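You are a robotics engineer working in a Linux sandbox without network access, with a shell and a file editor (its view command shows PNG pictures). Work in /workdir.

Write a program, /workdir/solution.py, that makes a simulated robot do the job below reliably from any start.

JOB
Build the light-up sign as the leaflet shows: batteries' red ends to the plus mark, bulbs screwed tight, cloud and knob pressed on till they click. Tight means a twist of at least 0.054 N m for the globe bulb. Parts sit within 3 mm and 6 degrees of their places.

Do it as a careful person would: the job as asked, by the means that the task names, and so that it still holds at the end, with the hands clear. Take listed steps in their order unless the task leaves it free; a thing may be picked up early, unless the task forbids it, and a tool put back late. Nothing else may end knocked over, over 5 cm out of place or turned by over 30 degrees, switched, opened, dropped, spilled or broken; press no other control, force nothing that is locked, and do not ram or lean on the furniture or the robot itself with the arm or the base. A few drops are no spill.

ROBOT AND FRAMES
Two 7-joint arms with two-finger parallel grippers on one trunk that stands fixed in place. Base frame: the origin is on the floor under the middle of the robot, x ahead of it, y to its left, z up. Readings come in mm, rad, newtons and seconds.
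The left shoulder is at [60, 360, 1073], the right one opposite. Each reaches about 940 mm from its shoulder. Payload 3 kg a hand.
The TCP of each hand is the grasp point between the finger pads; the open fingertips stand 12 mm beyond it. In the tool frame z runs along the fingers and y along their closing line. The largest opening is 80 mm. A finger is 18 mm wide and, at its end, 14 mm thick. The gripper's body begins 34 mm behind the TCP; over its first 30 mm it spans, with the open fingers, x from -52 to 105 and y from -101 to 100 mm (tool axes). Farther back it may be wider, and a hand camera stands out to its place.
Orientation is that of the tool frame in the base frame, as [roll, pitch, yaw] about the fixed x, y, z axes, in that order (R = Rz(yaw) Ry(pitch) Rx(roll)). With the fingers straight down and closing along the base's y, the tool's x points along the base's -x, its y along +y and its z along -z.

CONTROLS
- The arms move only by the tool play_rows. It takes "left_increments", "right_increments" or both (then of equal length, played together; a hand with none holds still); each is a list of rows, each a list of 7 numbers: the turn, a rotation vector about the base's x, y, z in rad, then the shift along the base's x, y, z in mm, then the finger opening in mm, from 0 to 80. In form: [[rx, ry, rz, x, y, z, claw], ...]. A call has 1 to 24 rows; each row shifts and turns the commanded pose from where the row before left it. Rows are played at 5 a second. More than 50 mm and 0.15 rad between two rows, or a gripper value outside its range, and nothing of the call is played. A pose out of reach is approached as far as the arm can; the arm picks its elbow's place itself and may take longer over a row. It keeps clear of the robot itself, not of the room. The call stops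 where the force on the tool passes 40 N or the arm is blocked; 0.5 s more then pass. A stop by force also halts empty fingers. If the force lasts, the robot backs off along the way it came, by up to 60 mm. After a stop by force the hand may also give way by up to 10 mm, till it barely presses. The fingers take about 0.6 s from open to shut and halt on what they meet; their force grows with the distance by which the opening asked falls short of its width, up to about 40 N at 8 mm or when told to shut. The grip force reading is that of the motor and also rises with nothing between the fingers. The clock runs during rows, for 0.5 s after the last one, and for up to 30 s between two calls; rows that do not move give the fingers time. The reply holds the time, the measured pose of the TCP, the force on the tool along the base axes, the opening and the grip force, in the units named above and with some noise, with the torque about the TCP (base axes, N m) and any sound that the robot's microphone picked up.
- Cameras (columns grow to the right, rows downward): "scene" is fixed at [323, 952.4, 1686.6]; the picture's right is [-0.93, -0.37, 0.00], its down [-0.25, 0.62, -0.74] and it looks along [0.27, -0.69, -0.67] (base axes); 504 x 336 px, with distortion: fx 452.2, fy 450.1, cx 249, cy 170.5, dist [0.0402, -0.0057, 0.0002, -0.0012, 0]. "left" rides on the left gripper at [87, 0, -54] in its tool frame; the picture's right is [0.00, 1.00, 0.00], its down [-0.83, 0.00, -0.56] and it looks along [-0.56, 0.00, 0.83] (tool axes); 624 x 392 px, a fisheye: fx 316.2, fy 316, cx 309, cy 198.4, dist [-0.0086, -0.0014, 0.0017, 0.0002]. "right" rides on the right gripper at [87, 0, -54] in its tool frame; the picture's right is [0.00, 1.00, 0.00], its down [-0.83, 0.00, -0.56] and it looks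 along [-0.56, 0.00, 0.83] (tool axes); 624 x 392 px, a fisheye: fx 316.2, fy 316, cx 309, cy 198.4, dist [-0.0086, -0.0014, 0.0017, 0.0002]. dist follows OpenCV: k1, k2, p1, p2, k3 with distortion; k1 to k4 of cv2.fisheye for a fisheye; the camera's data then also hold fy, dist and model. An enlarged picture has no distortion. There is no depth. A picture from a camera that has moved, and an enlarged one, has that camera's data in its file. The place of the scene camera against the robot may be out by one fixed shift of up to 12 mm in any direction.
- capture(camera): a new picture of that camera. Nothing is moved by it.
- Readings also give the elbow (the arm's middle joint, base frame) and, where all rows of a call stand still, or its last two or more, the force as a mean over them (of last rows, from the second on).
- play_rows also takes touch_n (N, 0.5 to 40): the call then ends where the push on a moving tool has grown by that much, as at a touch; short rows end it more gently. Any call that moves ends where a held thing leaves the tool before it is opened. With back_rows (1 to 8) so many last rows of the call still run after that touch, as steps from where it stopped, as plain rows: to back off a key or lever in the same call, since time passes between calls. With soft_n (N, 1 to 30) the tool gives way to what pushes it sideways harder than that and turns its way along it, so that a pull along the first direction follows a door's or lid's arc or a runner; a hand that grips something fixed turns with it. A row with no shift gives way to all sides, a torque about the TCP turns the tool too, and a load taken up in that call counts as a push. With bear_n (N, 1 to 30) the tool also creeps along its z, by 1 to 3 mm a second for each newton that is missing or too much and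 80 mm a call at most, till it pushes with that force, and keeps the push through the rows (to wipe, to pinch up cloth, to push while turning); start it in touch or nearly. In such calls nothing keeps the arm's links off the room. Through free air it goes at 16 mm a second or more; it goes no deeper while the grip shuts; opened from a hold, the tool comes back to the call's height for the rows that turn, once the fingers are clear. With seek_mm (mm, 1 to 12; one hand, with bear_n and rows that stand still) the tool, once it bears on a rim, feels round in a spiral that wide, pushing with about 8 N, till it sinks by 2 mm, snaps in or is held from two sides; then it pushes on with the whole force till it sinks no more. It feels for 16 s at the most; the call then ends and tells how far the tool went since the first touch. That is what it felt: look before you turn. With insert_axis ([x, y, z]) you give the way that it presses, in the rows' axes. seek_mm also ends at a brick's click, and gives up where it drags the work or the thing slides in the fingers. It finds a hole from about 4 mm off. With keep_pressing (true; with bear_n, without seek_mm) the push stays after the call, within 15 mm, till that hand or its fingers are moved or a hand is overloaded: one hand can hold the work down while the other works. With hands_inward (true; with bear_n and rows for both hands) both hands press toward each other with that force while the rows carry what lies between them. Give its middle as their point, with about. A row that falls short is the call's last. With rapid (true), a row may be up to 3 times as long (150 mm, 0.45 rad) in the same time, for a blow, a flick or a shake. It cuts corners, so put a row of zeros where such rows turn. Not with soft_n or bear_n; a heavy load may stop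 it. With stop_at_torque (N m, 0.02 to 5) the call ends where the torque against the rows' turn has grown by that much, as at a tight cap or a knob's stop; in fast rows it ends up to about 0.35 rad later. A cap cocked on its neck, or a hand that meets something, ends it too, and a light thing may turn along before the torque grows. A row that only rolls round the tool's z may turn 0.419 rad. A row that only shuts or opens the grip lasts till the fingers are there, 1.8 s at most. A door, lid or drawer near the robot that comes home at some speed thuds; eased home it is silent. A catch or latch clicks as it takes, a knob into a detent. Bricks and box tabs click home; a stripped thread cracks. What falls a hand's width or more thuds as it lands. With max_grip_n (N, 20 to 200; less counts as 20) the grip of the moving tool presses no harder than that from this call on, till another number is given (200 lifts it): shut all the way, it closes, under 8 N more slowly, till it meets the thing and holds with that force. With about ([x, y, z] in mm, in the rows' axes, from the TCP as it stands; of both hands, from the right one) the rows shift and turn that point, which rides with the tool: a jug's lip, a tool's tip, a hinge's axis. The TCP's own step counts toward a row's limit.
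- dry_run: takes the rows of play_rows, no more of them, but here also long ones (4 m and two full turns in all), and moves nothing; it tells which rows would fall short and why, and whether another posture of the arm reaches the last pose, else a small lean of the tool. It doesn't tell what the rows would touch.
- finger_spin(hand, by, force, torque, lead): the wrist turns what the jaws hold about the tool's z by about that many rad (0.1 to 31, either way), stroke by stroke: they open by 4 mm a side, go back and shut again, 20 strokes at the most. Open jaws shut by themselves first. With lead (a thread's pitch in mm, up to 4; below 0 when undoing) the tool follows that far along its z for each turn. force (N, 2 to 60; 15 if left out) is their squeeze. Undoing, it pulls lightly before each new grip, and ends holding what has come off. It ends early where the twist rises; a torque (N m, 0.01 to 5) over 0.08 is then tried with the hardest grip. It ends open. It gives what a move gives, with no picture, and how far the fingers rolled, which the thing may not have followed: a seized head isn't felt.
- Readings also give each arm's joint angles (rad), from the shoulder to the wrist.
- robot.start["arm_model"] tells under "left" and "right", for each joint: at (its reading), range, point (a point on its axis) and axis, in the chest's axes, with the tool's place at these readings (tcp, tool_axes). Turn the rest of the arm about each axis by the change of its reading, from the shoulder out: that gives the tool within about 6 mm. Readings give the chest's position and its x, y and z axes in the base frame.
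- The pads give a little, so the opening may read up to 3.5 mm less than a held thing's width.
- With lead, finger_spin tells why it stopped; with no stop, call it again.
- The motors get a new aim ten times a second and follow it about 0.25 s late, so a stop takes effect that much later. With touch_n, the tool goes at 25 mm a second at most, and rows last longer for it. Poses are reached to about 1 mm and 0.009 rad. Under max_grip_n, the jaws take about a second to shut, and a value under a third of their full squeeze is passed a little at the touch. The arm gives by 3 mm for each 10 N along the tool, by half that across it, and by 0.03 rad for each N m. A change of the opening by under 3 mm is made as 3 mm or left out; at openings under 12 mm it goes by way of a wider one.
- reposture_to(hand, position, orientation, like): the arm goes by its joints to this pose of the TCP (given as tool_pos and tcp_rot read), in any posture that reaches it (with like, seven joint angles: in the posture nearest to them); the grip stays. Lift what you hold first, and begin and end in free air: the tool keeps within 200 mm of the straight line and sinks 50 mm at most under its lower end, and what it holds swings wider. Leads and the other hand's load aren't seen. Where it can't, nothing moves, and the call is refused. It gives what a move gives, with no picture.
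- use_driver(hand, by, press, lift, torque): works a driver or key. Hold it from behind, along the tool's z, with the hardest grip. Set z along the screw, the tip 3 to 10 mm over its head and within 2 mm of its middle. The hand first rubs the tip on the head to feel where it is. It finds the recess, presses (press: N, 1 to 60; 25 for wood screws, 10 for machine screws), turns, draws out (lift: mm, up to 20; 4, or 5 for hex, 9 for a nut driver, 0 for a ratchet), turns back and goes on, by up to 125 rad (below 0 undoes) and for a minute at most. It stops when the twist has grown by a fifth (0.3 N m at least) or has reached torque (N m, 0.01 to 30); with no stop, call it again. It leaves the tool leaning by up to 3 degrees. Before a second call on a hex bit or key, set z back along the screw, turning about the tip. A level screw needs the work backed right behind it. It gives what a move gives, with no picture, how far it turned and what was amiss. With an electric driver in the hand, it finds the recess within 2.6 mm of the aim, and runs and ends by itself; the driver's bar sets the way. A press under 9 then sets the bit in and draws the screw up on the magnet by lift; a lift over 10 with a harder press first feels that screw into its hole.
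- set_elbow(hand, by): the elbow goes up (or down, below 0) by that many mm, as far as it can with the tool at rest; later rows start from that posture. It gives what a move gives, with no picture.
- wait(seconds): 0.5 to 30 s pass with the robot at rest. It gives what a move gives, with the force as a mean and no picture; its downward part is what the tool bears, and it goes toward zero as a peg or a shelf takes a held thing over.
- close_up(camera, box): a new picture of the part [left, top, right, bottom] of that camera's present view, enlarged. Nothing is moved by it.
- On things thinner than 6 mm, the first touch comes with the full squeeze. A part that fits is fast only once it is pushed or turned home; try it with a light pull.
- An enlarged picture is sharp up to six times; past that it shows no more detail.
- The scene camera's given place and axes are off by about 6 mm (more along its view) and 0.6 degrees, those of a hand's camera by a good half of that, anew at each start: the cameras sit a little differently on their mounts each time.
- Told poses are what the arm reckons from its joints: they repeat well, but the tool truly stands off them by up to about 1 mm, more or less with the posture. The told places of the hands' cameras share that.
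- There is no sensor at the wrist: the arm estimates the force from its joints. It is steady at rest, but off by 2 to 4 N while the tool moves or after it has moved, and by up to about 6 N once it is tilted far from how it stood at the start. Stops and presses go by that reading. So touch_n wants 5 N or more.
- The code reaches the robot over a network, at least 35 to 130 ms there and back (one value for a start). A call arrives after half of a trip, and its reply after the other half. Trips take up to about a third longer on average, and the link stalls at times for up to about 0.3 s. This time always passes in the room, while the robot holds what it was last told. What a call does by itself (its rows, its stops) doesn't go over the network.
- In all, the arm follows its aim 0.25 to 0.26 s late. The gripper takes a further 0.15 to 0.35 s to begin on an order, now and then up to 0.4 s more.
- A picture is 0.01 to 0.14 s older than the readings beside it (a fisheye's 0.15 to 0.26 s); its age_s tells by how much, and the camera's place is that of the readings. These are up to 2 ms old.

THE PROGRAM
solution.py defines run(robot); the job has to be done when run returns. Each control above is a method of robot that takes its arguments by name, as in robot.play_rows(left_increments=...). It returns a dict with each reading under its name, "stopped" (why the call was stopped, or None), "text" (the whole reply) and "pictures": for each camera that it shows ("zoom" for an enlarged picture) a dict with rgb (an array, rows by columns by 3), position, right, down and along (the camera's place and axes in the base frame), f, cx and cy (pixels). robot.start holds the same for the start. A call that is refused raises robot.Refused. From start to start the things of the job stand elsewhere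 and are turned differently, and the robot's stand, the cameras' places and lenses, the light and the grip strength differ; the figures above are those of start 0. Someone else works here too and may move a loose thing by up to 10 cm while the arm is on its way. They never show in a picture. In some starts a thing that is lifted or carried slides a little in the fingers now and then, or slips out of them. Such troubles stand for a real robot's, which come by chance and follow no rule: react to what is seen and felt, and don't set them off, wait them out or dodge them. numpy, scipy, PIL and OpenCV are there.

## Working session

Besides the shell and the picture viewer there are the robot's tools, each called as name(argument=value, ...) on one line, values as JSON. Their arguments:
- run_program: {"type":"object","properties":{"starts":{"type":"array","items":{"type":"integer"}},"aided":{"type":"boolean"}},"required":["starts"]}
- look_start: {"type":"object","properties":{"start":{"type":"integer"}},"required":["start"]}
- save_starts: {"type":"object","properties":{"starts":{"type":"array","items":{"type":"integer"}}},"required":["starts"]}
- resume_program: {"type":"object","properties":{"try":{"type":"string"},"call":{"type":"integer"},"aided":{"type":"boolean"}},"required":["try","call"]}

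Start 0 reads:
time: 0.0
left_tool_pos: [633.2, 249.8, 1054.0]
left_tcp_rot: [-3.142, 0.0, 3.14]
left_force: [0.0, 0.0, 0.0]
left_ft_torque: [0.0, 0.0, 0.0]
left_opening: 79.9
left_gripper_force: 0.0
left_joint angles: [0.113, 0.122, 0.079, 1.96, -0.01, 1.059, 0.195]
left_elbow: [179.0, 340.1, 1376.8]
right_tool_pos: [570.9, -297.4, 1042.1]
right_tcp_rot: [3.14, 0.002, 3.141]
right_force: [0.0, 0.0, 0.0]
right_ft_torque: [0.0, 0.0, 0.0]
right_opening: 79.9
right_gripper_force: 0.1
right_joint angles: [0.068, -0.066, 0.051, 2.227, 0.005, 0.979, 0.117]
right_elbow: [121.0, -352.0, 1394.1]
chest position: [-0.1, 0.2, 1072.9]
chest axes: [[1.0, 0.0, 0.0], [0.0, 1.0, 0.0], [0.0, 0.0, 1.0]]
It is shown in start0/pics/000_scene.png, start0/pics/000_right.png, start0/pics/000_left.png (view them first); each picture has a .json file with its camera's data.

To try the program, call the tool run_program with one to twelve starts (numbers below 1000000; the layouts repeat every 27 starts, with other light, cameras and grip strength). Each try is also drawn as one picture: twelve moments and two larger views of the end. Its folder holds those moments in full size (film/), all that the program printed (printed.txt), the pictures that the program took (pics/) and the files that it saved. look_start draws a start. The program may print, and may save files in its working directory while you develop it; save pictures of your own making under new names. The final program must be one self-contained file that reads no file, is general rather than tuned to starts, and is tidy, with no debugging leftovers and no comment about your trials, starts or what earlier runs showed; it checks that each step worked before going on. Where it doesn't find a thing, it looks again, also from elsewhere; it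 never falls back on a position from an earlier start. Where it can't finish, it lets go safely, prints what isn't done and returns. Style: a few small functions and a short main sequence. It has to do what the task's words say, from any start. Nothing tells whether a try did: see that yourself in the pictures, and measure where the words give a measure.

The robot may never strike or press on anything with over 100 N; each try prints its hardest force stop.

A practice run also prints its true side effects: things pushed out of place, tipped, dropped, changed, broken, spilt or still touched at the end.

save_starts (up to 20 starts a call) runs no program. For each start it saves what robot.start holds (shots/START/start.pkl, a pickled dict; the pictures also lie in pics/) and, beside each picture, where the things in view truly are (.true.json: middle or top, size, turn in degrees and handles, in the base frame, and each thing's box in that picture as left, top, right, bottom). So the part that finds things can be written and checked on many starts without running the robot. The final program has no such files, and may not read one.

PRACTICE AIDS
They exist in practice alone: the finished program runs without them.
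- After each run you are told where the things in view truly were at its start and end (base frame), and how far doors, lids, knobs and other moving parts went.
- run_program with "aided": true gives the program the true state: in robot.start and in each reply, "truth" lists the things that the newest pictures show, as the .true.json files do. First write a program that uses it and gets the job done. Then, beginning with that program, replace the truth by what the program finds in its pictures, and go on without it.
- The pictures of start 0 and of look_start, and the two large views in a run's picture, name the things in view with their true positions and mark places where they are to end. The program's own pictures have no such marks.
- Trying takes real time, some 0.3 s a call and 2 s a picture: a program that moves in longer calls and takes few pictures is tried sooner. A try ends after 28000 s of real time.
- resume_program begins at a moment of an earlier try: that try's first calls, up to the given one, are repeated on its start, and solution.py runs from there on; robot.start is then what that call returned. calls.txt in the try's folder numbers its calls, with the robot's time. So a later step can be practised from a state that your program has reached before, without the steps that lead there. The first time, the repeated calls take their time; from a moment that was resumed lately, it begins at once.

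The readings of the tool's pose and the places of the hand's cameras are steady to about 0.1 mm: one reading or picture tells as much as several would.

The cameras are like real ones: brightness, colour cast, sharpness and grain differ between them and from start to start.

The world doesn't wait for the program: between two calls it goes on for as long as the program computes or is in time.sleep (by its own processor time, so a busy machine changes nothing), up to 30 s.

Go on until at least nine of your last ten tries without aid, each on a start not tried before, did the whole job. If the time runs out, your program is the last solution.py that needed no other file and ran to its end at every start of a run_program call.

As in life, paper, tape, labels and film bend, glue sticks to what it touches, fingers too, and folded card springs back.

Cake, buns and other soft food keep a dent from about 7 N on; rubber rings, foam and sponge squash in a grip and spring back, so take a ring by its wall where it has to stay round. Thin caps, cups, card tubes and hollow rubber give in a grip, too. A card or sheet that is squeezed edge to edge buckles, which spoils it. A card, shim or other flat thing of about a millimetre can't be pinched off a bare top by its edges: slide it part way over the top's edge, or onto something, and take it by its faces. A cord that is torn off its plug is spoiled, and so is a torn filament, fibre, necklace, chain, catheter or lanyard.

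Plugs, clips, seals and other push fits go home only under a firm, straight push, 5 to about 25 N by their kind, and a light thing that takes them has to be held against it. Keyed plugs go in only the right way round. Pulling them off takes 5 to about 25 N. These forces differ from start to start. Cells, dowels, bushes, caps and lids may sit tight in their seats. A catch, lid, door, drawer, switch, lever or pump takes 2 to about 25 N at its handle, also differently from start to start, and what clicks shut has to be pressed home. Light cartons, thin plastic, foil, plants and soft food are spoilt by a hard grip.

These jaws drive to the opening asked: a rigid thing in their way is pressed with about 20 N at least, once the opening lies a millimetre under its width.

```bash
cd /workdir; ls -laR . | head -50; cat start0/pics/*.json; nproc; python3 -c "import cv2, scipy, numpy; print(cv2.__version__, scipy.__version__, numpy.__version__)"
```

```text
.:
total 16
drwxr-xr-x  4 agent agent 4096 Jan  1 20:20 .
drwxr-xr-x 22 root  root  4096 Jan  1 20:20 ..
drwxr-xr-x  2 agent agent 4096 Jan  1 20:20 pics
drwxr-xr-x  3 agent agent 4096 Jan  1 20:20 start0

./pics:
total 8
drwxr-xr-x 2 agent agent 4096 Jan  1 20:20 .
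drwxr-xr-x 4 agent agent 4096 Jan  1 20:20 ..

./start0:
total 12
drwxr-xr-x 3 agent agent 4096 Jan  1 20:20 .
drwxr-xr-x 4 agent agent 4096 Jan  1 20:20 ..
drwxr-xr-x 2 agent agent 4096 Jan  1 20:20 pics

./start0/pics:
total 976
drwxr-xr-x 2 agent agent   4096 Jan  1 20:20 .
drwxr-xr-x 3 agent agent   4096 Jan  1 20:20 ..
-rw-r--r-- 1 agent agent    270 Jan  1  1970 000_left.json
-rw-r--r-- 1 agent agent 326352 Jan  1  1970 000_left.png
-rw-r--r-- 1 agent agent    270 Jan  1  1970 000_right.json
-rw-r--r-- 1 agent agent 364448 Jan  1  1970 000_right.png
-rw-r--r-- 1 agent agent    275 Jan  1  1970 000_scene.json
-rw-r--r-- 1 agent agent 284906 Jan  1  1970 000_scene.png
{"position": [547.2, 248.6, 1108.6], "right": [0.003, 1.0, 0.0003], "down": [0.8265, -0.0027, 0.5629], "along": [0.5629, -0.0014, -0.8265], "f": 316.2, "cx": 309.0, "cy": 198.4, "fy": 316.0, "dist": [-0.0086, -0.0014, 0.0017, 0.0002], "model": "fisheye", "age_s": 0.231}{"position": [484.2, -297.9, 1095.3], "right": [0.0009, 1.0, 0.0021], "down": [0.8255, -0.002, 0.5644], "along": [0.5644, 0.0012, -0.8255], "f": 316.2, "cx": 309.0, "cy": 198.4, "fy": 316.0, "dist": [-0.0086, -0.0014, 0.0017, 0.0002], "model": "fisheye", "age_s": 0.204}{"position": [323.0, 952.4, 1686.6], "right": [-0.9294, -0.3691, 0.0], "down": [-0.2477, 0.6237, -0.7414], "along": [0.2737, -0.689, -0.6711], "f": 452.2, "cx": 249.0, "cy": 170.5, "fy": 450.1, "dist": [0.0402, -0.0057, 0.0002, -0.0012, 0], "model": "radial", "age_s": 0.043}2
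4.12.0 1.16.1 2.3.5
```

View /workdir/start0/pics/000_scene.png

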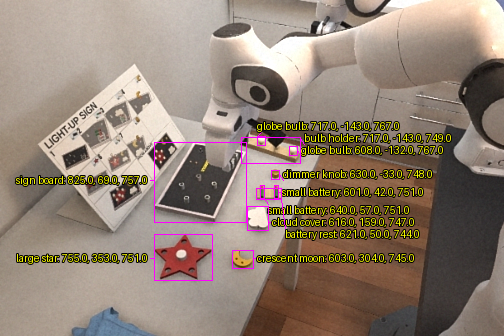

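View /workdir/start0/pics/000_right.png

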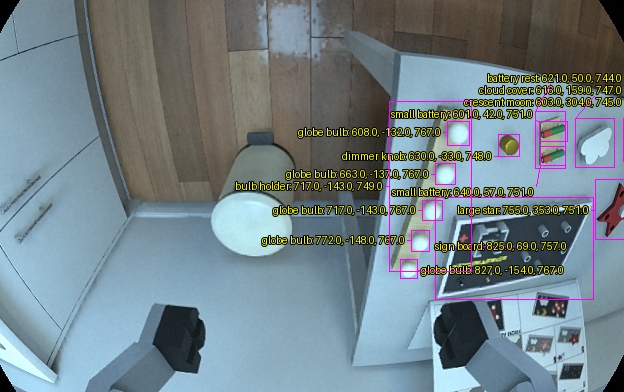

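View /workdir/start0/pics/000_left.png

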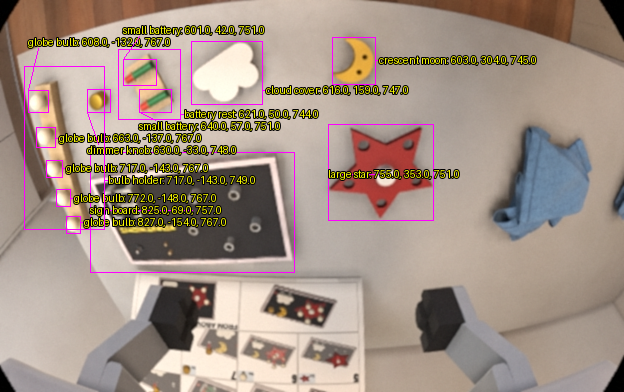

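save_starts(starts=[0,1,2,3,4,5,6,7,8,9,10,11,12,13])

```text
shots/0: start.pkl, pics/000_scene.true.json, pics/000_right.true.json, pics/000_left.true.json
shots/1: start.pkl, pics/000_scene.true.json, pics/000_right.true.json, pics/000_left.true.json
shots/2: start.pkl, pics/000_scene.true.json, pics/000_right.true.json, pics/000_left.true.json
shots/3: start.pkl, pics/000_scene.true.json, pics/000_right.true.json, pics/000_left.true.json
shots/4: start.pkl, pics/000_scene.true.json, pics/000_right.true.json, pics/000_left.true.json
shots/5: start.pkl, pics/000_scene.true.json, pics/000_right.true.json, pics/000_left.true.json
shots/6: start.pkl, pics/000_scene.true.json, pics/000_right.true.json, pics/000_left.true.json
shots/7: start.pkl, pics/000_scene.true.json, pics/000_right.true.json, pics/000_left.true.json
shots/8: start.pkl, pics/000_scene.true.json, pics/000_right.true.json, pics/000_left.true.json
shots/9: start.pkl, pics/000_scene.true.json, pics/000_right.true.json, pics/000_left.true.json
shots/10: start.pkl, pics/000_scene.true.json, pics/000_right.true.json, pics/000_left.true.json
shots/11: start.pkl, pics/000_scene.true.json, pics/000_right.true.json, pics/000_left.true.json
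shots/12: start.pkl, pics/000_scene.true.json, pics/000_right.true.json, pics/000_left.true.json
shots/13: start.pkl, pics/000_scene.true.json, pics/000_right.true.json, pics/000_left.true.json
```

```bash
cd /workdir; ls -R shots | head -40; cat shots/0/pics/*.true.json
```

```text
shots:
0
1
10
11
12
13
2
3
4
5
6
7
8
9

shots/0:
pics
start.pkl

shots/0/pics:
000_left.json
000_left.png
000_left.true.json
000_right.json
000_right.png
000_right.true.json
000_scene.json
000_scene.png
000_scene.true.json

shots/1:
pics
start.pkl

shots/1/pics:
000_left.json
000_left.png
000_left.true.json
000_right.json
{"time_s": 0.0, "things": [{"name": "sign board", "centre": [825.0, 69.0, 757.0], "size": [300.0, 180.0, 35.0], "yaw": -84.0, "tilt": 0, "foot_top_z": [740.0, 775.0], "box": [90, 152, 294, 272]}, {"name": "large star", "centre": [755.0, 353.0, 751.0], "size": [148.0, 141.0, 22.0], "yaw": -87.0, "tilt": 0, "foot_top_z": [740.0, 762.0], "box": [328, 124, 433, 220]}, {"name": "crescent moon", "centre": [603.0, 304.0, 745.0], "size": [40.0, 52.0, 11.0], "yaw": -107.0, "tilt": 0, "foot_top_z": [740.0, 751.0], "box": [332, 37, 375, 84]}, {"name": "globe bulb", "centre": [608.0, -132.0, 767.0], "size": [25.0, 25.0, 37.0], "yaw": -96.0, "tilt": 0, "foot_top_z": [748.0, 785.0], "box": [28, 90, 48, 112]}, {"name": "globe bulb", "centre": [663.0, -137.0, 767.0], "size": [25.0, 25.0, 37.0], "yaw": -96.0, "tilt": 0, "foot_top_z": [748.0, 785.0], "box": [36, 127, 55, 147]}, {"name": "globe bulb", "centre": [717.0, -143.0, 767.0], "size": [25.0, 25.0, 37.0], "yaw": -96.0, "tilt": 0, "foot_top_z": [748.0, 785.0], "box": [46, 160, 62, 177]}, {"name": "globe bulb", "centre": [772.0, -148.0, 767.0], "size": [25.0, 25.0, 37.0], "yaw": -96.0, "tilt": 0, "foot_top_z": [748.0, 785.0], "box": [56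, 189, 70, 206]}, {"name": "globe bulb", "centre": [827.0, -154.0, 767.0], "size": [25.0, 25.0, 37.0], "yaw": -96.0, "tilt": 0, "foot_top_z": [748.0, 785.0], "box": [66, 216, 80, 233]}, {"name": "small battery", "centre": [601.0, 42.0, 751.0], "size": [44.0, 10.0, 11.0], "yaw": -69.0, "tilt": 0, "foot_top_z": [745.0, 756.0], "box": [123, 59, 156, 85]}, {"name": "small battery", "centre": [640.0, 57.0, 751.0], "size": [44.0, 10.0, 11.0], "yaw": -69.0, "tilt": 0, "foot_top_z": [745.0, 756.0], "box": [139, 89, 171, 112]}, {"name": "cloud cover", "centre": [616.0, 159.0, 747.0], "size": [80.0, 53.0, 14.0], "yaw": -61.0, "tilt": 0, "foot_top_z": [740.0, 754.0], "box": [191, 41, 262, 104]}, {"name": "dimmer knob", "centre": [630.0, -33.0, 748.0], "size": [24.0, 24.0, 17.0], "yaw": -99.0, "tilt": 0, "foot_top_z": [740.0, 757.0], "box": [87, 89, 110, 112]}, {"name": "bulb holder", "centre": [717.0, -143.0, 749.0], "size": [36.0, 260.0, 19.0], "yaw": -96.0, "tilt": 0, "foot_top_z": [740.0, 759.0], "box": [24, 66, 104, 229]}, {"name": "battery rest", "centre": [621.0, 50.0, 744.0], "size": [40.0, 72.0, 8.0], "yaw": -69.0, "tilt": 0, "foot_top_z": [740.0, 747.0], "box": [118, 49, 180, 119]}]}{"time_s": 0.0, "things": [{"name": "sign board", "centre": [825.0, 69.0, 757.0], "size": [300.0, 180.0, 35.0], "yaw": -84.0, "tilt": 0, "foot_top_z": [740.0, 775.0], "box": [435, 197, 593, 299]}, {"name": "large star", "centre": [755.0, 353.0, 751.0], "size": [148.0, 141.0, 22.0], "yaw": -87.0, "tilt": 0, "foot_top_z": [740.0, 762.0], "box": [595, 179, 642, 239]}, {"name": "crescent moon", "centre": [603.0, 304.0, 745.0], "size": [40.0, 52.0, 11.0], "yaw": -107.0, "tilt": 0, "foot_top_z": [740.0, 751.0], "box": [623, 127, 646, 161]}, {"name": "globe bulb", "centre": [608.0, -132.0, 767.0], "size":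 [25.0, 25.0, 37.0], "yaw": -96.0, "tilt": 0, "foot_top_z": [748.0, 785.0], "box": [447, 121, 469, 145]}, {"name": "globe bulb", "centre": [663.0, -137.0, 767.0], "size": [25.0, 25.0, 37.0], "yaw": -96.0, "tilt": 0, "foot_top_z": [748.0, 785.0], "box": [435, 163, 455, 184]}, {"name": "globe bulb", "centre": [717.0, -143.0, 767.0], "size": [25.0, 25.0, 37.0], "yaw": -96.0, "tilt": 0, "foot_top_z": [748.0, 785.0], "box": [422, 200, 442, 220]}, {"name": "globe bulb", "centre": [772.0, -148.0, 767.0], "size": [25.0, 25.0, 37.0], "yaw": -96.0, "tilt": 0, "foot_top_z": [748.0, 785.0], "box": [411, 230, 429, 251]}, {"name": "globe bulb", "centre": [827.0, -154.0, 767.0], "size": [25.0, 25.0, 37.0], "yaw": -96.0, "tilt": 0, "foot_top_z": [748.0, 785.0], "box": [400, 259, 417, 278]}, {"name": "small battery", "centre": [601.0, 42.0, 751.0], "size": [44.0, 10.0, 11.0], "yaw": -69.0, "tilt": 0, "foot_top_z": [745.0, 756.0], "box": [539, 121, 567, 141]}, {"name": "small battery", "centre": [640.0, 57.0, 751.0], "size": [44.0, 10.0, 11.0], "yaw": -69.0, "tilt": 0, "foot_top_z": [745.0, 756.0], "box": [540, 146, 565, 165]}, {"name": "cloud cover", "centre": [616.0, 159.0, 747.0], "size": [80.0, 53.0, 14.0], "yaw": -61.0, "tilt": 0, "foot_top_z": [740.0, 754.0], "box": [575, 118, 614, 167]}, {"name": "dimmer knob", "centre": [630.0, -33.0, 748.0], "size": [24.0, 24.0, 17.0], "yaw": -99.0, "tilt": 0, "foot_top_z": [740.0, 757.0], "box": [498, 134, 519, 156]}, {"name": "bulb holder", "centre": [717.0, -143.0, 749.0], "size": [36.0, 260.0, 19.0], "yaw": -96.0, "tilt": 0, "foot_top_z": [740.0, 759.0], "box": [389, 101, 471, 271]}, {"name": "battery rest", "centre": [621.0, 50.0, 744.0], "size": [40.0, 72.0, 8.0], "yaw": -69.0, "tilt": 0, "foot_top_z": [740.0, 747.0], "box": [535, 111, 565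, 168]}]}{"time_s": 0.0, "things": [{"name": "sign board", "centre": [825.0, 69.0, 757.0], "size": [300.0, 180.0, 35.0], "yaw": -84.0, "tilt": 0, "foot_top_z": [740.0, 775.0], "box": [154, 142, 246, 222]}, {"name": "large star", "centre": [755.0, 353.0, 751.0], "size": [148.0, 141.0, 22.0], "yaw": -87.0, "tilt": 0, "foot_top_z": [740.0, 762.0], "box": [154, 234, 212, 280]}, {"name": "crescent moon", "centre": [603.0, 304.0, 745.0], "size": [40.0, 52.0, 11.0], "yaw": -107.0, "tilt": 0, "foot_top_z": [740.0, 751.0], "box": [232, 250, 253, 268]}, {"name": "globe bulb", "centre": [608.0, -132.0, 767.0], "size": [25.0, 25.0, 37.0], "yaw": -96.0, "tilt": 0, "foot_top_z": [748.0, 785.0], "box": [289, 146, 297, 155]}, {"name": "globe bulb", "centre": [663.0, -137.0, 767.0], "size": [25.0, 25.0, 37.0], "yaw": -96.0, "tilt": 0, "foot_top_z": [748.0, 785.0]}, {"name": "globe bulb", "centre": [717.0, -143.0, 767.0], "size": [25.0, 25.0, 37.0], "yaw": -96.0, "tilt": 0, "foot_top_z": [748.0, 785.0], "box": [257, 136, 265, 145]}, {"name": "globe bulb", "centre": [772.0, -148.0, 767.0], "size": [25.0, 25.0, 37.0], "yaw": -96.0, "tilt": 0, "foot_top_z": [748.0, 785.0]}, {"name": "globe bulb", "centre": [827.0, -154.0, 767.0], "size": [25.0, 25.0, 37.0], "yaw": -96.0, "tilt": 0, "foot_top_z": [748.0, 785.0]}, {"name": "small battery", "centre": [601.0, 42.0, 751.0], "size": [44.0, 10.0, 11.0], "yaw": -69.0, "tilt": 0, "foot_top_z": [745.0, 756.0], "box": [274, 185, 278, 198]}, {"name": "small battery", "centre": [640.0, 57.0, 751.0], "size": [44.0, 10.0, 11.0], "yaw": -69.0, "tilt": 0, "foot_top_z": [745.0, 756.0], "box": [260, 185, 264, 198]}, {"name": "cloud cover", "centre": [616.0, 159.0, 747.0], "size": [80.0, 53.0, 14.0], "yaw": -61.0, "tilt": 0, "foot_top_z": [740.0, 754.0], "box":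 [247, 206, 268, 230]}, {"name": "dimmer knob", "centre": [630.0, -33.0, 748.0], "size": [24.0, 24.0, 17.0], "yaw": -99.0, "tilt": 0, "foot_top_z": [740.0, 757.0], "box": [271, 170, 279, 179]}, {"name": "bulb holder", "centre": [717.0, -143.0, 749.0], "size": [36.0, 260.0, 19.0], "yaw": -96.0, "tilt": 0, "foot_top_z": [740.0, 759.0], "box": [241, 137, 300, 163]}, {"name": "battery rest", "centre": [621.0, 50.0, 744.0], "size": [40.0, 72.0, 8.0], "yaw": -69.0, "tilt": 0, "foot_top_z": [740.0, 747.0], "box": [256, 188, 281, 199]}]}
```

```bash
cd /workdir; cat > tools.py <<'E'
import json,glob,pickle,numpy as np,cv2
def truth(s):
    seen={}
    for c in ('left','right','scene'):
        for t in json.load(open(f'shots/{s}/pics/000_{c}.true.json'))['things']:
            seen[(t['name'],tuple(t['centre']))]=t
    return list(seen.values())
E
python3 -c "
from tools import *
for s in range(14):
    print('---',s)
    d=pickle.load(open(f'shots/{s}/start.pkl','rb'))
    print(d['left_tool_pos'],d['right_tool_pos'],d['chest position'], d['pictures']['scene']['position'])
    for t in truth(s):
        if t['name']!='globe bulb': print(' ',t['name'],t['centre'],t['size'],t['yaw'],t['foot_top_z'], {k:v for k,v in t.items() if k not in ('name','centre','size','yaw','foot_top_z','box','tilt')})
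d=pickle.load(open('shots/0/start.pkl','rb'))
print(d.keys()); print(d['arm_model']); print(d['text']); print({k:v for k,v in d['pictures']['left'].items() if k!='rgb'})
ims=[]
for s in range(12):
    ims.append(cv2.imread(f'shots/{s}/pics/000_scene.png'))
cv2.imwrite('pics/m_scene.png',np.vstack([np.hstack(ims[i*3:i*3+3]) for i in range(4)]))
ims=[]
for s in range(12):
    ims.append(cv2.imread(f'shots/{s}/pics/000_left.png'))
cv2.imwrite('pics/m_left.png',np.vstack([np.hstack(ims[i*3:i*3+3]) for i in range(4)]))
"
```

```text
--- 0
[633.2, 249.8, 1054.0] [570.9, -297.4, 1042.1] [-0.1, 0.2, 1072.9] [ 323.   952.4 1686.6]
  sign board [825.0, 69.0, 757.0] [300.0, 180.0, 35.0] -84.0 [740.0, 775.0] {}
  large star [755.0, 353.0, 751.0] [148.0, 141.0, 22.0] -87.0 [740.0, 762.0] {}
  crescent moon [603.0, 304.0, 745.0] [40.0, 52.0, 11.0] -107.0 [740.0, 751.0] {}
  small battery [601.0, 42.0, 751.0] [44.0, 10.0, 11.0] -69.0 [745.0, 756.0] {}
  small battery [640.0, 57.0, 751.0] [44.0, 10.0, 11.0] -69.0 [745.0, 756.0] {}
  cloud cover [616.0, 159.0, 747.0] [80.0, 53.0, 14.0] -61.0 [740.0, 754.0] {}
  dimmer knob [630.0, -33.0, 748.0] [24.0, 24.0, 17.0] -99.0 [740.0, 757.0] {}
  bulb holder [717.0, -143.0, 749.0] [36.0, 260.0, 19.0] -96.0 [740.0, 759.0] {}
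  battery rest [621.0, 50.0, 744.0] [40.0, 72.0, 8.0] -69.0 [740.0, 747.0] {}
--- 1
[585.2, 184.9, 1003.7] [576.6, -307.4, 1033.9] [0.1, 0.2, 1073.1] [ 471.  -191.5 1725.3]
  sign board [771.0, 62.0, 757.0] [300.0, 180.0, 35.0] -92.0 [740.0, 775.0] {}
  large star [772.0, 323.0, 751.0] [148.0, 141.0, 22.0] -82.0 [740.0, 762.0] {}
  crescent moon [621.0, 367.0, 745.0] [40.0, 52.0, 11.0] -127.0 [740.0, 751.0] {}
  small battery [583.0, 34.0, 751.0] [44.0, 10.0, 11.0] -85.0 [745.0, 756.0] {}
  small battery [625.0, 37.0, 751.0] [44.0, 10.0, 11.0] -85.0 [745.0, 756.0] {}
  cloud cover [609.0, 165.0, 747.0] [80.0, 53.0, 14.0] -107.0 [740.0, 754.0] {}
  dimmer knob [579.0, -27.0, 748.0] [24.0, 24.0, 17.0] -112.0 [740.0, 757.0] {}
  battery rest [604.0, 36.0, 744.0] [40.0, 72.0, 8.0] -85.0 [740.0, 747.0] {}
  bulb holder [733.0, -136.0, 749.0] [36.0, 260.0, 19.0] -88.0 [740.0, 759.0] {}
--- 2
[498.6, 265.7, 983.7] [581.2, -200.2, 1032.9] [-0.0, 0.0, 1073.0] [ 627.6  618.  1590.5]
  sign board [766.0, 85.0, 757.0] [300.0, 180.0, 35.0] -89.0 [740.0, 775.0] {}
  large star [795.0, 355.0, 751.0] [148.0, 141.0, 22.0] -92.0 [740.0, 762.0] {}
  crescent moon [637.0, 379.0, 745.0] [40.0, 52.0, 11.0] -107.0 [740.0, 751.0] {}
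  small battery [578.0, 75.0, 751.0] [44.0, 10.0, 11.0] -87.0 [745.0, 756.0] {}
  small battery [620.0, 77.0, 751.0] [44.0, 10.0, 11.0] -87.0 [745.0, 756.0] {}
  cloud cover [599.0, 206.0, 747.0] [80.0, 53.0, 14.0] -76.0 [740.0, 754.0] {}
  dimmer knob [584.0, 20.0, 748.0] [24.0, 24.0, 17.0] -54.0 [740.0, 757.0] {}
  bulb holder [691.0, -136.0, 749.0] [36.0, 260.0, 19.0] -90.0 [740.0, 759.0] {}
  battery rest [599.0, 76.0, 744.0] [40.0, 72.0, 8.0] -87.0 [740.0, 747.0] {}
--- 3
[627.5, 259.0, 1033.7] [456.1, -243.1, 1036.0] [0.1, 0.1, 1073.0] [ 524.1 -439.9 1568. ]
  sign board [799.0, 54.0, 757.0] [300.0, 180.0, 35.0] -89.0 [740.0, 775.0] {}
  large star [767.0, 328.0, 751.0] [148.0, 141.0, 22.0] -70.0 [740.0, 762.0] {}
  crescent moon [627.0, 358.0, 745.0] [40.0, 52.0, 11.0] -93.0 [740.0, 751.0] {}
  small battery [578.0, 104.0, 751.0] [44.0, 10.0, 11.0] -92.0 [745.0, 756.0] {}
  small battery [620.0, 103.0, 751.0] [44.0, 10.0, 11.0] -92.0 [745.0, 756.0] {}
  cloud cover [617.0, 197.0, 747.0] [80.0, 53.0, 14.0] -99.0 [740.0, 754.0] {}
  dimmer knob [661.0, 29.0, 748.0] [24.0, 24.0, 17.0] -93.0 [740.0, 757.0] {}
  battery rest [599.0, 103.0, 744.0] [40.0, 72.0, 8.0] -92.0 [740.0, 747.0] {}
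  bulb holder [745.0, -143.0, 749.0] [36.0, 260.0, 19.0] -87.0 [740.0, 759.0] {}
--- 4
[531.7, 198.5, 997.9] [524.3, -263.2, 1054.4] [-0.1, 0.0, 1072.9] [ 559.  -718.4 1796.2]
  sign board [779.0, 81.0, 757.0] [300.0, 180.0, 35.0] -85.0 [740.0, 775.0] {}
  large star [759.0, 385.0, 751.0] [148.0, 141.0, 22.0] -93.0 [740.0, 762.0] {}
  crescent moon [603.0, 356.0, 745.0] [40.0, 52.0, 11.0] -135.0 [740.0, 751.0] {}
  small battery [592.0, 54.0, 751.0] [44.0, 10.0, 11.0] -78.0 [745.0, 756.0] {}
  small battery [633.0, 63.0, 751.0] [44.0, 10.0, 11.0] -78.0 [745.0, 756.0] {}
  cloud cover [593.0, 189.0, 747.0] [80.0, 53.0, 14.0] -86.0 [740.0, 754.0] {}
  dimmer knob [641.0, -18.0, 748.0] [24.0, 24.0, 17.0] -109.0 [740.0, 757.0] {}
  battery rest [613.0, 58.0, 744.0] [40.0, 72.0, 8.0] -78.0 [740.0, 747.0] {}
  bulb holder [784.0, -115.0, 749.0] [36.0, 260.0, 19.0] -88.0 [740.0, 759.0] {}
--- 5
[611.8, 241.9, 1059.7] [591.7, -254.1, 995.3] [0.1, 0.0, 1073.1] [ 565.   703.  1501.2]
  sign board [785.0, 77.0, 757.0] [300.0, 180.0, 35.0] -85.0 [740.0, 775.0] {}
  large star [826.0, 342.0, 751.0] [148.0, 141.0, 22.0] -90.0 [740.0, 762.0] {}
  crescent moon [642.0, 365.0, 745.0] [40.0, 52.0, 11.0] -105.0 [740.0, 751.0] {}
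  small battery [580.0, 106.0, 751.0] [44.0, 10.0, 11.0] -72.0 [745.0, 756.0] {}
  small battery [619.0, 119.0, 751.0] [44.0, 10.0, 11.0] -72.0 [745.0, 756.0] {}
  cloud cover [612.0, 223.0, 747.0] [80.0, 53.0, 14.0] -68.0 [740.0, 754.0] {}
  dimmer knob [589.0, 40.0, 748.0] [24.0, 24.0, 17.0] -117.0 [740.0, 757.0] {}
  battery rest [599.0, 112.0, 744.0] [40.0, 72.0, 8.0] -72.0 [740.0, 747.0] {}
  bulb holder [802.0, -132.0, 749.0] [36.0, 260.0, 19.0] -95.0 [740.0, 759.0] {}
--- 6
[669.1, 193.9, 1085.0] [584.2, -240.0, 1048.2] [0.0, 0.0, 1073.1] [ 403.3  797.9 1388.9]
  sign board [786.0, 71.0, 757.0] [300.0, 180.0, 35.0] -89.0 [740.0, 775.0] {}
  large star [761.0, 368.0, 751.0] [148.0, 141.0, 22.0] -106.0 [740.0, 762.0] {}
  crescent moon [599.0, 329.0, 745.0] [40.0, 52.0, 11.0] -107.0 [740.0, 751.0] {}
  small battery [598.0, 108.0, 751.0] [44.0, 10.0, 11.0] -122.0 [745.0, 756.0] {}
  small battery [633.0, 85.0, 751.0] [44.0, 10.0, 11.0] -122.0 [745.0, 756.0] {}
  cloud cover [585.0, 216.0, 747.0] [80.0, 53.0, 14.0] -90.0 [740.0, 754.0] {}
  dimmer knob [576.0, -11.0, 748.0] [24.0, 24.0, 17.0] -101.0 [740.0, 757.0] {}
  bulb holder [692.0, -146.0, 749.0] [36.0, 260.0, 19.0] -90.0 [740.0, 759.0] {}
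  battery rest [616.0, 97.0, 744.0] [40.0, 72.0, 8.0] -122.0 [740.0, 747.0] {}
  leaflet [1036.0, 130.0, 873.0] [420.0, 193.0, 265.0] -98.0 [740.0, 1005.0] {}
--- 7
[626.2, 171.7, 1001.0] [607.0, -271.5, 1037.1] [0.0, -0.2, 1072.8] [ 250.2  621.1 1510.5]
  sign board [776.0, 59.0, 757.0] [300.0, 180.0, 35.0] -84.0 [740.0, 775.0] {}
  large star [778.0, 362.0, 751.0] [148.0, 141.0, 22.0] -68.0 [740.0, 762.0] {}
  crescent moon [588.0, 343.0, 745.0] [40.0, 52.0, 11.0] -128.0 [740.0, 751.0] {}
  small battery [581.0, 59.0, 751.0] [44.0, 10.0, 11.0] -88.0 [745.0, 756.0] {}
  small battery [623.0, 61.0, 751.0] [44.0, 10.0, 11.0] -88.0 [745.0, 756.0] {}
  cloud cover [616.0, 186.0, 747.0] [80.0, 53.0, 14.0] -71.0 [740.0, 754.0] {}
  dimmer knob [597.0, -48.0, 748.0] [24.0, 24.0, 17.0] -81.0 [740.0, 757.0] {}
  battery rest [602.0, 60.0, 744.0] [40.0, 72.0, 8.0] -88.0 [740.0, 747.0] {}
  bulb holder [714.0, -150.0, 749.0] [36.0, 260.0, 19.0] -93.0 [740.0, 759.0] {}
--- 8
[538.1, 171.5, 1043.4] [542.4, -187.4, 1068.0] [-0.1, -0.0, 1072.8] [ 561.3 -573.5 1416.9]
  sign board [806.0, 71.0, 757.0] [300.0, 180.0, 35.0] -96.0 [740.0, 775.0] {}
  large star [753.0, 332.0, 751.0] [148.0, 141.0, 22.0] -86.0 [740.0, 762.0] {}
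  crescent moon [629.0, 293.0, 745.0] [40.0, 52.0, 11.0] -121.0 [740.0, 751.0] {}
  small battery [597.0, 38.0, 751.0] [44.0, 10.0, 11.0] -80.0 [745.0, 756.0] {}
  small battery [638.0, 45.0, 751.0] [44.0, 10.0, 11.0] -80.0 [745.0, 756.0] {}
  cloud cover [593.0, 186.0, 747.0] [80.0, 53.0, 14.0] -74.0 [740.0, 754.0] {}
  dimmer knob [632.0, -39.0, 748.0] [24.0, 24.0, 17.0] -76.0 [740.0, 757.0] {}
  battery rest [618.0, 41.0, 744.0] [40.0, 72.0, 8.0] -80.0 [740.0, 747.0] {}
  bulb holder [706.0, -140.0, 749.0] [36.0, 260.0, 19.0] -82.0 [740.0, 759.0] {}
--- 9
[527.4, 220.9, 1055.3] [491.9, -186.6, 1082.6] [0.0, -0.2, 1073.1] [ 312.5 -813.6 1631.3]
  sign board [772.0, 66.0, 757.0] [300.0, 180.0, 35.0] -90.0 [740.0, 775.0] {}
  large star [813.0, 318.0, 751.0] [148.0, 141.0, 22.0] -80.0 [740.0, 762.0] {}
  crescent moon [618.0, 271.0, 745.0] [40.0, 52.0, 11.0] -122.0 [740.0, 751.0] {}
  small battery [603.0, 83.0, 751.0] [44.0, 10.0, 11.0] -74.0 [745.0, 756.0] {}
  small battery [644.0, 94.0, 751.0] [44.0, 10.0, 11.0] -74.0 [745.0, 756.0] {}
  cloud cover [606.0, 181.0, 747.0] [80.0, 53.0, 14.0] -91.0 [740.0, 754.0] {}
  dimmer knob [569.0, 22.0, 748.0] [24.0, 24.0, 17.0] -89.0 [740.0, 757.0] {}
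  battery rest [623.0, 89.0, 744.0] [40.0, 72.0, 8.0] -74.0 [740.0, 747.0] {}
  bulb holder [696.0, -158.0, 749.0] [36.0, 260.0, 19.0] -89.0 [740.0, 759.0] {}
--- 10
[496.5, 189.7, 1044.0] [499.7, -241.8, 1024.4] [0.1, 0.1, 1073.0] [ 486.   669.4 1527.1]
  sign board [779.0, 76.0, 757.0] [300.0, 180.0, 35.0] -84.0 [740.0, 775.0] {}
  large star [793.0, 347.0, 751.0] [148.0, 141.0, 22.0] -76.0 [740.0, 762.0] {}
  crescent moon [644.0, 318.0, 745.0] [40.0, 52.0, 11.0] -71.0 [740.0, 751.0] {}
  small battery [595.0, 108.0, 751.0] [44.0, 10.0, 11.0] -111.0 [745.0, 756.0] {}
  small battery [634.0, 93.0, 751.0] [44.0, 10.0, 11.0] -111.0 [745.0, 756.0] {}
  cloud cover [588.0, 212.0, 747.0] [80.0, 53.0, 14.0] -80.0 [740.0, 754.0] {}
  dimmer knob [607.0, 35.0, 748.0] [24.0, 24.0, 17.0] -68.0 [740.0, 757.0] {}
  battery rest [615.0, 100.0, 744.0] [40.0, 72.0, 8.0] -111.0 [740.0, 747.0] {}
  bulb holder [796.0, -141.0, 749.0] [36.0, 260.0, 19.0] -82.0 [740.0, 759.0] {}
--- 11
[511.9, 209.7, 1022.4] [536.9, -201.0, 981.1] [0.1, 0.0, 1073.0] [ 575.6 -489.  1490.5]
  sign board [795.0, 61.0, 757.0] [300.0, 180.0, 35.0] -85.0 [740.0, 775.0] {}
  large star [791.0, 346.0, 751.0] [148.0, 141.0, 22.0] -79.0 [740.0, 762.0] {}
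  crescent moon [604.0, 367.0, 745.0] [40.0, 52.0, 11.0] -74.0 [740.0, 751.0] {}
  small battery [600.0, 44.0, 751.0] [44.0, 10.0, 11.0] -72.0 [745.0, 756.0] {}
  small battery [640.0, 57.0, 751.0] [44.0, 10.0, 11.0] -72.0 [745.0, 756.0] {}
  cloud cover [623.0, 178.0, 747.0] [80.0, 53.0, 14.0] -89.0 [740.0, 754.0] {}
  dimmer knob [656.0, -72.0, 748.0] [24.0, 24.0, 17.0] -96.0 [740.0, 757.0] {}
  battery rest [620.0, 50.0, 744.0] [40.0, 72.0, 8.0] -72.0 [740.0, 747.0] {}
  bulb holder [787.0, -143.0, 749.0] [36.0, 260.0, 19.0] -90.0 [740.0, 759.0] {}
--- 12
[528.3, 203.6, 1061.1] [512.1, -172.1, 1075.6] [-0.0, -0.1, 1072.9] [ 272.9  999.6 1721.9]
  sign board [807.0, 79.0, 757.0] [300.0, 180.0, 35.0] -94.0 [740.0, 775.0] {}
  large star [795.0, 383.0, 751.0] [148.0, 141.0, 22.0] -61.0 [740.0, 762.0] {}
  crescent moon [651.0, 314.0, 745.0] [40.0, 52.0, 11.0] -94.0 [740.0, 751.0] {}
  small battery [574.0, 108.0, 751.0] [44.0, 10.0, 11.0] -70.0 [745.0, 756.0] {}
  small battery [613.0, 122.0, 751.0] [44.0, 10.0, 11.0] -70.0 [745.0, 756.0] {}
  cloud cover [633.0, 229.0, 747.0] [80.0, 53.0, 14.0] -98.0 [740.0, 754.0] {}
  dimmer knob [581.0, 11.0, 748.0] [24.0, 24.0, 17.0] -73.0 [740.0, 757.0] {}
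  battery rest [594.0, 115.0, 744.0] [40.0, 72.0, 8.0] -70.0 [740.0, 747.0] {}
  bulb holder [744.0, -113.0, 749.0] [36.0, 260.0, 19.0] -91.0 [740.0, 759.0] {}
--- 13
[612.7, 196.8, 1067.6] [505.0, -239.1, 1061.4] [-0.0, -0.1, 1073.2] [ 512.9 -424.6 1627.1]
  sign board [793.0, 72.0, 757.0] [300.0, 180.0, 35.0] -90.0 [740.0, 775.0] {}
  large star [806.0, 379.0, 751.0] [148.0, 141.0, 22.0] -82.0 [740.0, 762.0] {}
  crescent moon [612.0, 332.0, 745.0] [40.0, 52.0, 11.0] -126.0 [740.0, 751.0] {}
  small battery [596.0, 70.0, 751.0] [44.0, 10.0, 11.0] -87.0 [745.0, 756.0] {}
  small battery [638.0, 72.0, 751.0] [44.0, 10.0, 11.0] -87.0 [745.0, 756.0] {}
  cloud cover [600.0, 159.0, 747.0] [80.0, 53.0, 14.0] -60.0 [740.0, 754.0] {}
  dimmer knob [641.0, -9.0, 748.0] [24.0, 24.0, 17.0] -84.0 [740.0, 757.0] {}
  battery rest [617.0, 71.0, 744.0] [40.0, 72.0, 8.0] -87.0 [740.0, 747.0] {}
  bulb holder [698.0, -121.0, 749.0] [36.0, 260.0, 19.0] -94.0 [740.0, 759.0] {}
dict_keys(['stopped', 'text', 'time', 'left_tool_pos', 'left_tcp_rot', 'left_force', 'left_ft_torque', 'left_opening', 'left_gripper_force', 'left_joint angles', 'left_elbow', 'right_tool_pos', 'right_tcp_rot', 'right_force', 'right_ft_torque', 'right_opening', 'right_gripper_force', 'right_joint angles', 'right_elbow', 'chest position', 'chest axes', 'pictures', 'arm_model'])
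{'left': {'at': [0.11414, 0.12217, 0.07871, 1.95948, -0.01134, 1.06011, 0.19635], 'range': [[-2.86234, 2.86234], [-1.72788, 1.72788], [-2.86234, 2.86234], [0.10472, 3.03687], [-2.86234, 2.86234], [-0.57596, 3.12414], [-3.64774, 2.07694]], 'point': [[60.0, 360.0, 0.0], [60.0, 360.0, 0.0], [98.2, 355.6, 313.6], [178.6, 339.9, 303.6], [546.8, 267.0, 188.0], [546.8, 267.0, 188.0], [633.2, 249.8, 81.0]], 'axis': [[0.0, 0.0, -1.0], [0.1139, 0.9935, 0.0], [-0.121, 0.0139, -0.9926], [0.1911, 0.9815, -0.0096], [-0.8555, 0.1714, 0.4886], [0.1966, 0.9805, 0.0003], [-0.0004, -0.0002, 1.0]], 'slides': [False, False, False, False, False, False, False], 'tcp': [633.2, 249.8, -19.0], 'tool_axes': [[-1.0, 0.0015, -0.0004], [0.0015, 1.0, 0.0002], [0.0004, 0.0002, -1.0]]}, 'right': {'at': [0.06877, -0.0665, 0.05131, 2.22687, 0.00611, 0.97896, 0.11606], 'range': [[-2.86234, 2.86234], [-1.72788, 1.72788], [-2.86234, 2.86234], [0.10472, 3.03687], [-2.86234, 2.86234], [-0.57596, 3.12414], [-3.64774, 2.07694]], 'point': [[60.0, -360.0, 0.0], [60.0, -360.0, 0.0], [39.0, -361.4, 315.3], [120.8, -351.6, 320.8], [483.2, -308.4, 175.8], [483.2, -308.4, 175.8], [570.9, -297.9, 69.0]], 'axis': [[0.0, 0.0, 1.0], [-0.0688, 0.9976, 0.0], [-0.0663, -0.0046, 0.9978], [-0.1197, 0.9928, -0.0034], [0.8254, 0.0976, -0.556], [-0.1164, 0.9932, 0.0016], [0.002, 0.0019, -1.0]], 'slides': [False, False, False, False, False, False, False], 'tcp': [571.1, -297.7, -31.0], 'tool_axes': [[-1.0, -0.0006, -0.002], [-0.0006, 1.0, 0.0019], [0.002, 0.0019, -1.0]]}}
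time: 0.0
left_tool_pos: [633.2, 249.8, 1054.0]
left_tcp_rot: [-3.142, 0.0, 3.14]
left_force: [0.0, 0.0, 0.0]
left_ft_torque: [0.0, 0.0, 0.0]
left_opening: 79.9
left_gripper_force: 0.0
left_joint angles: [0.113, 0.122, 0.079, 1.96, -0.01, 1.059, 0.195]
left_elbow: [179.0, 340.1, 1376.8]
right_tool_pos: [570.9, -297.4, 1042.1]
right_tcp_rot: [3.14, 0.002, 3.141]
right_force: [0.0, 0.0, 0.0]
right_ft_torque: [0.0, 0.0, 0.0]
right_opening: 79.9
right_gripper_force: 0.1
right_joint angles: [0.068, -0.066, 0.051, 2.227, 0.005, 0.979, 0.117]
right_elbow: [121.0, -352.0, 1394.1]
chest position: [-0.1, 0.2, 1072.9]
chest axes: [[1.0, 0.0, 0.0], [0.0, 1.0, 0.0], [0.0, 0.0, 1.0]]
{'position': array([ 547.2,  248.6, 1108.6]), 'right': array([3.e-03, 1.e+00, 3.e-04]), 'down': array([ 0.8265, -0.0027,  0.5629]), 'along': array([ 0.5629, -0.0014, -0.8265]), 'f': 316.2, 'cx': 309.0, 'cy': 198.4, 'fy': 316.0, 'dist': array([-0.0086, -0.0014,  0.0017,  0.0002]), 'model': 'fisheye', 'age_s': 0.231}
```

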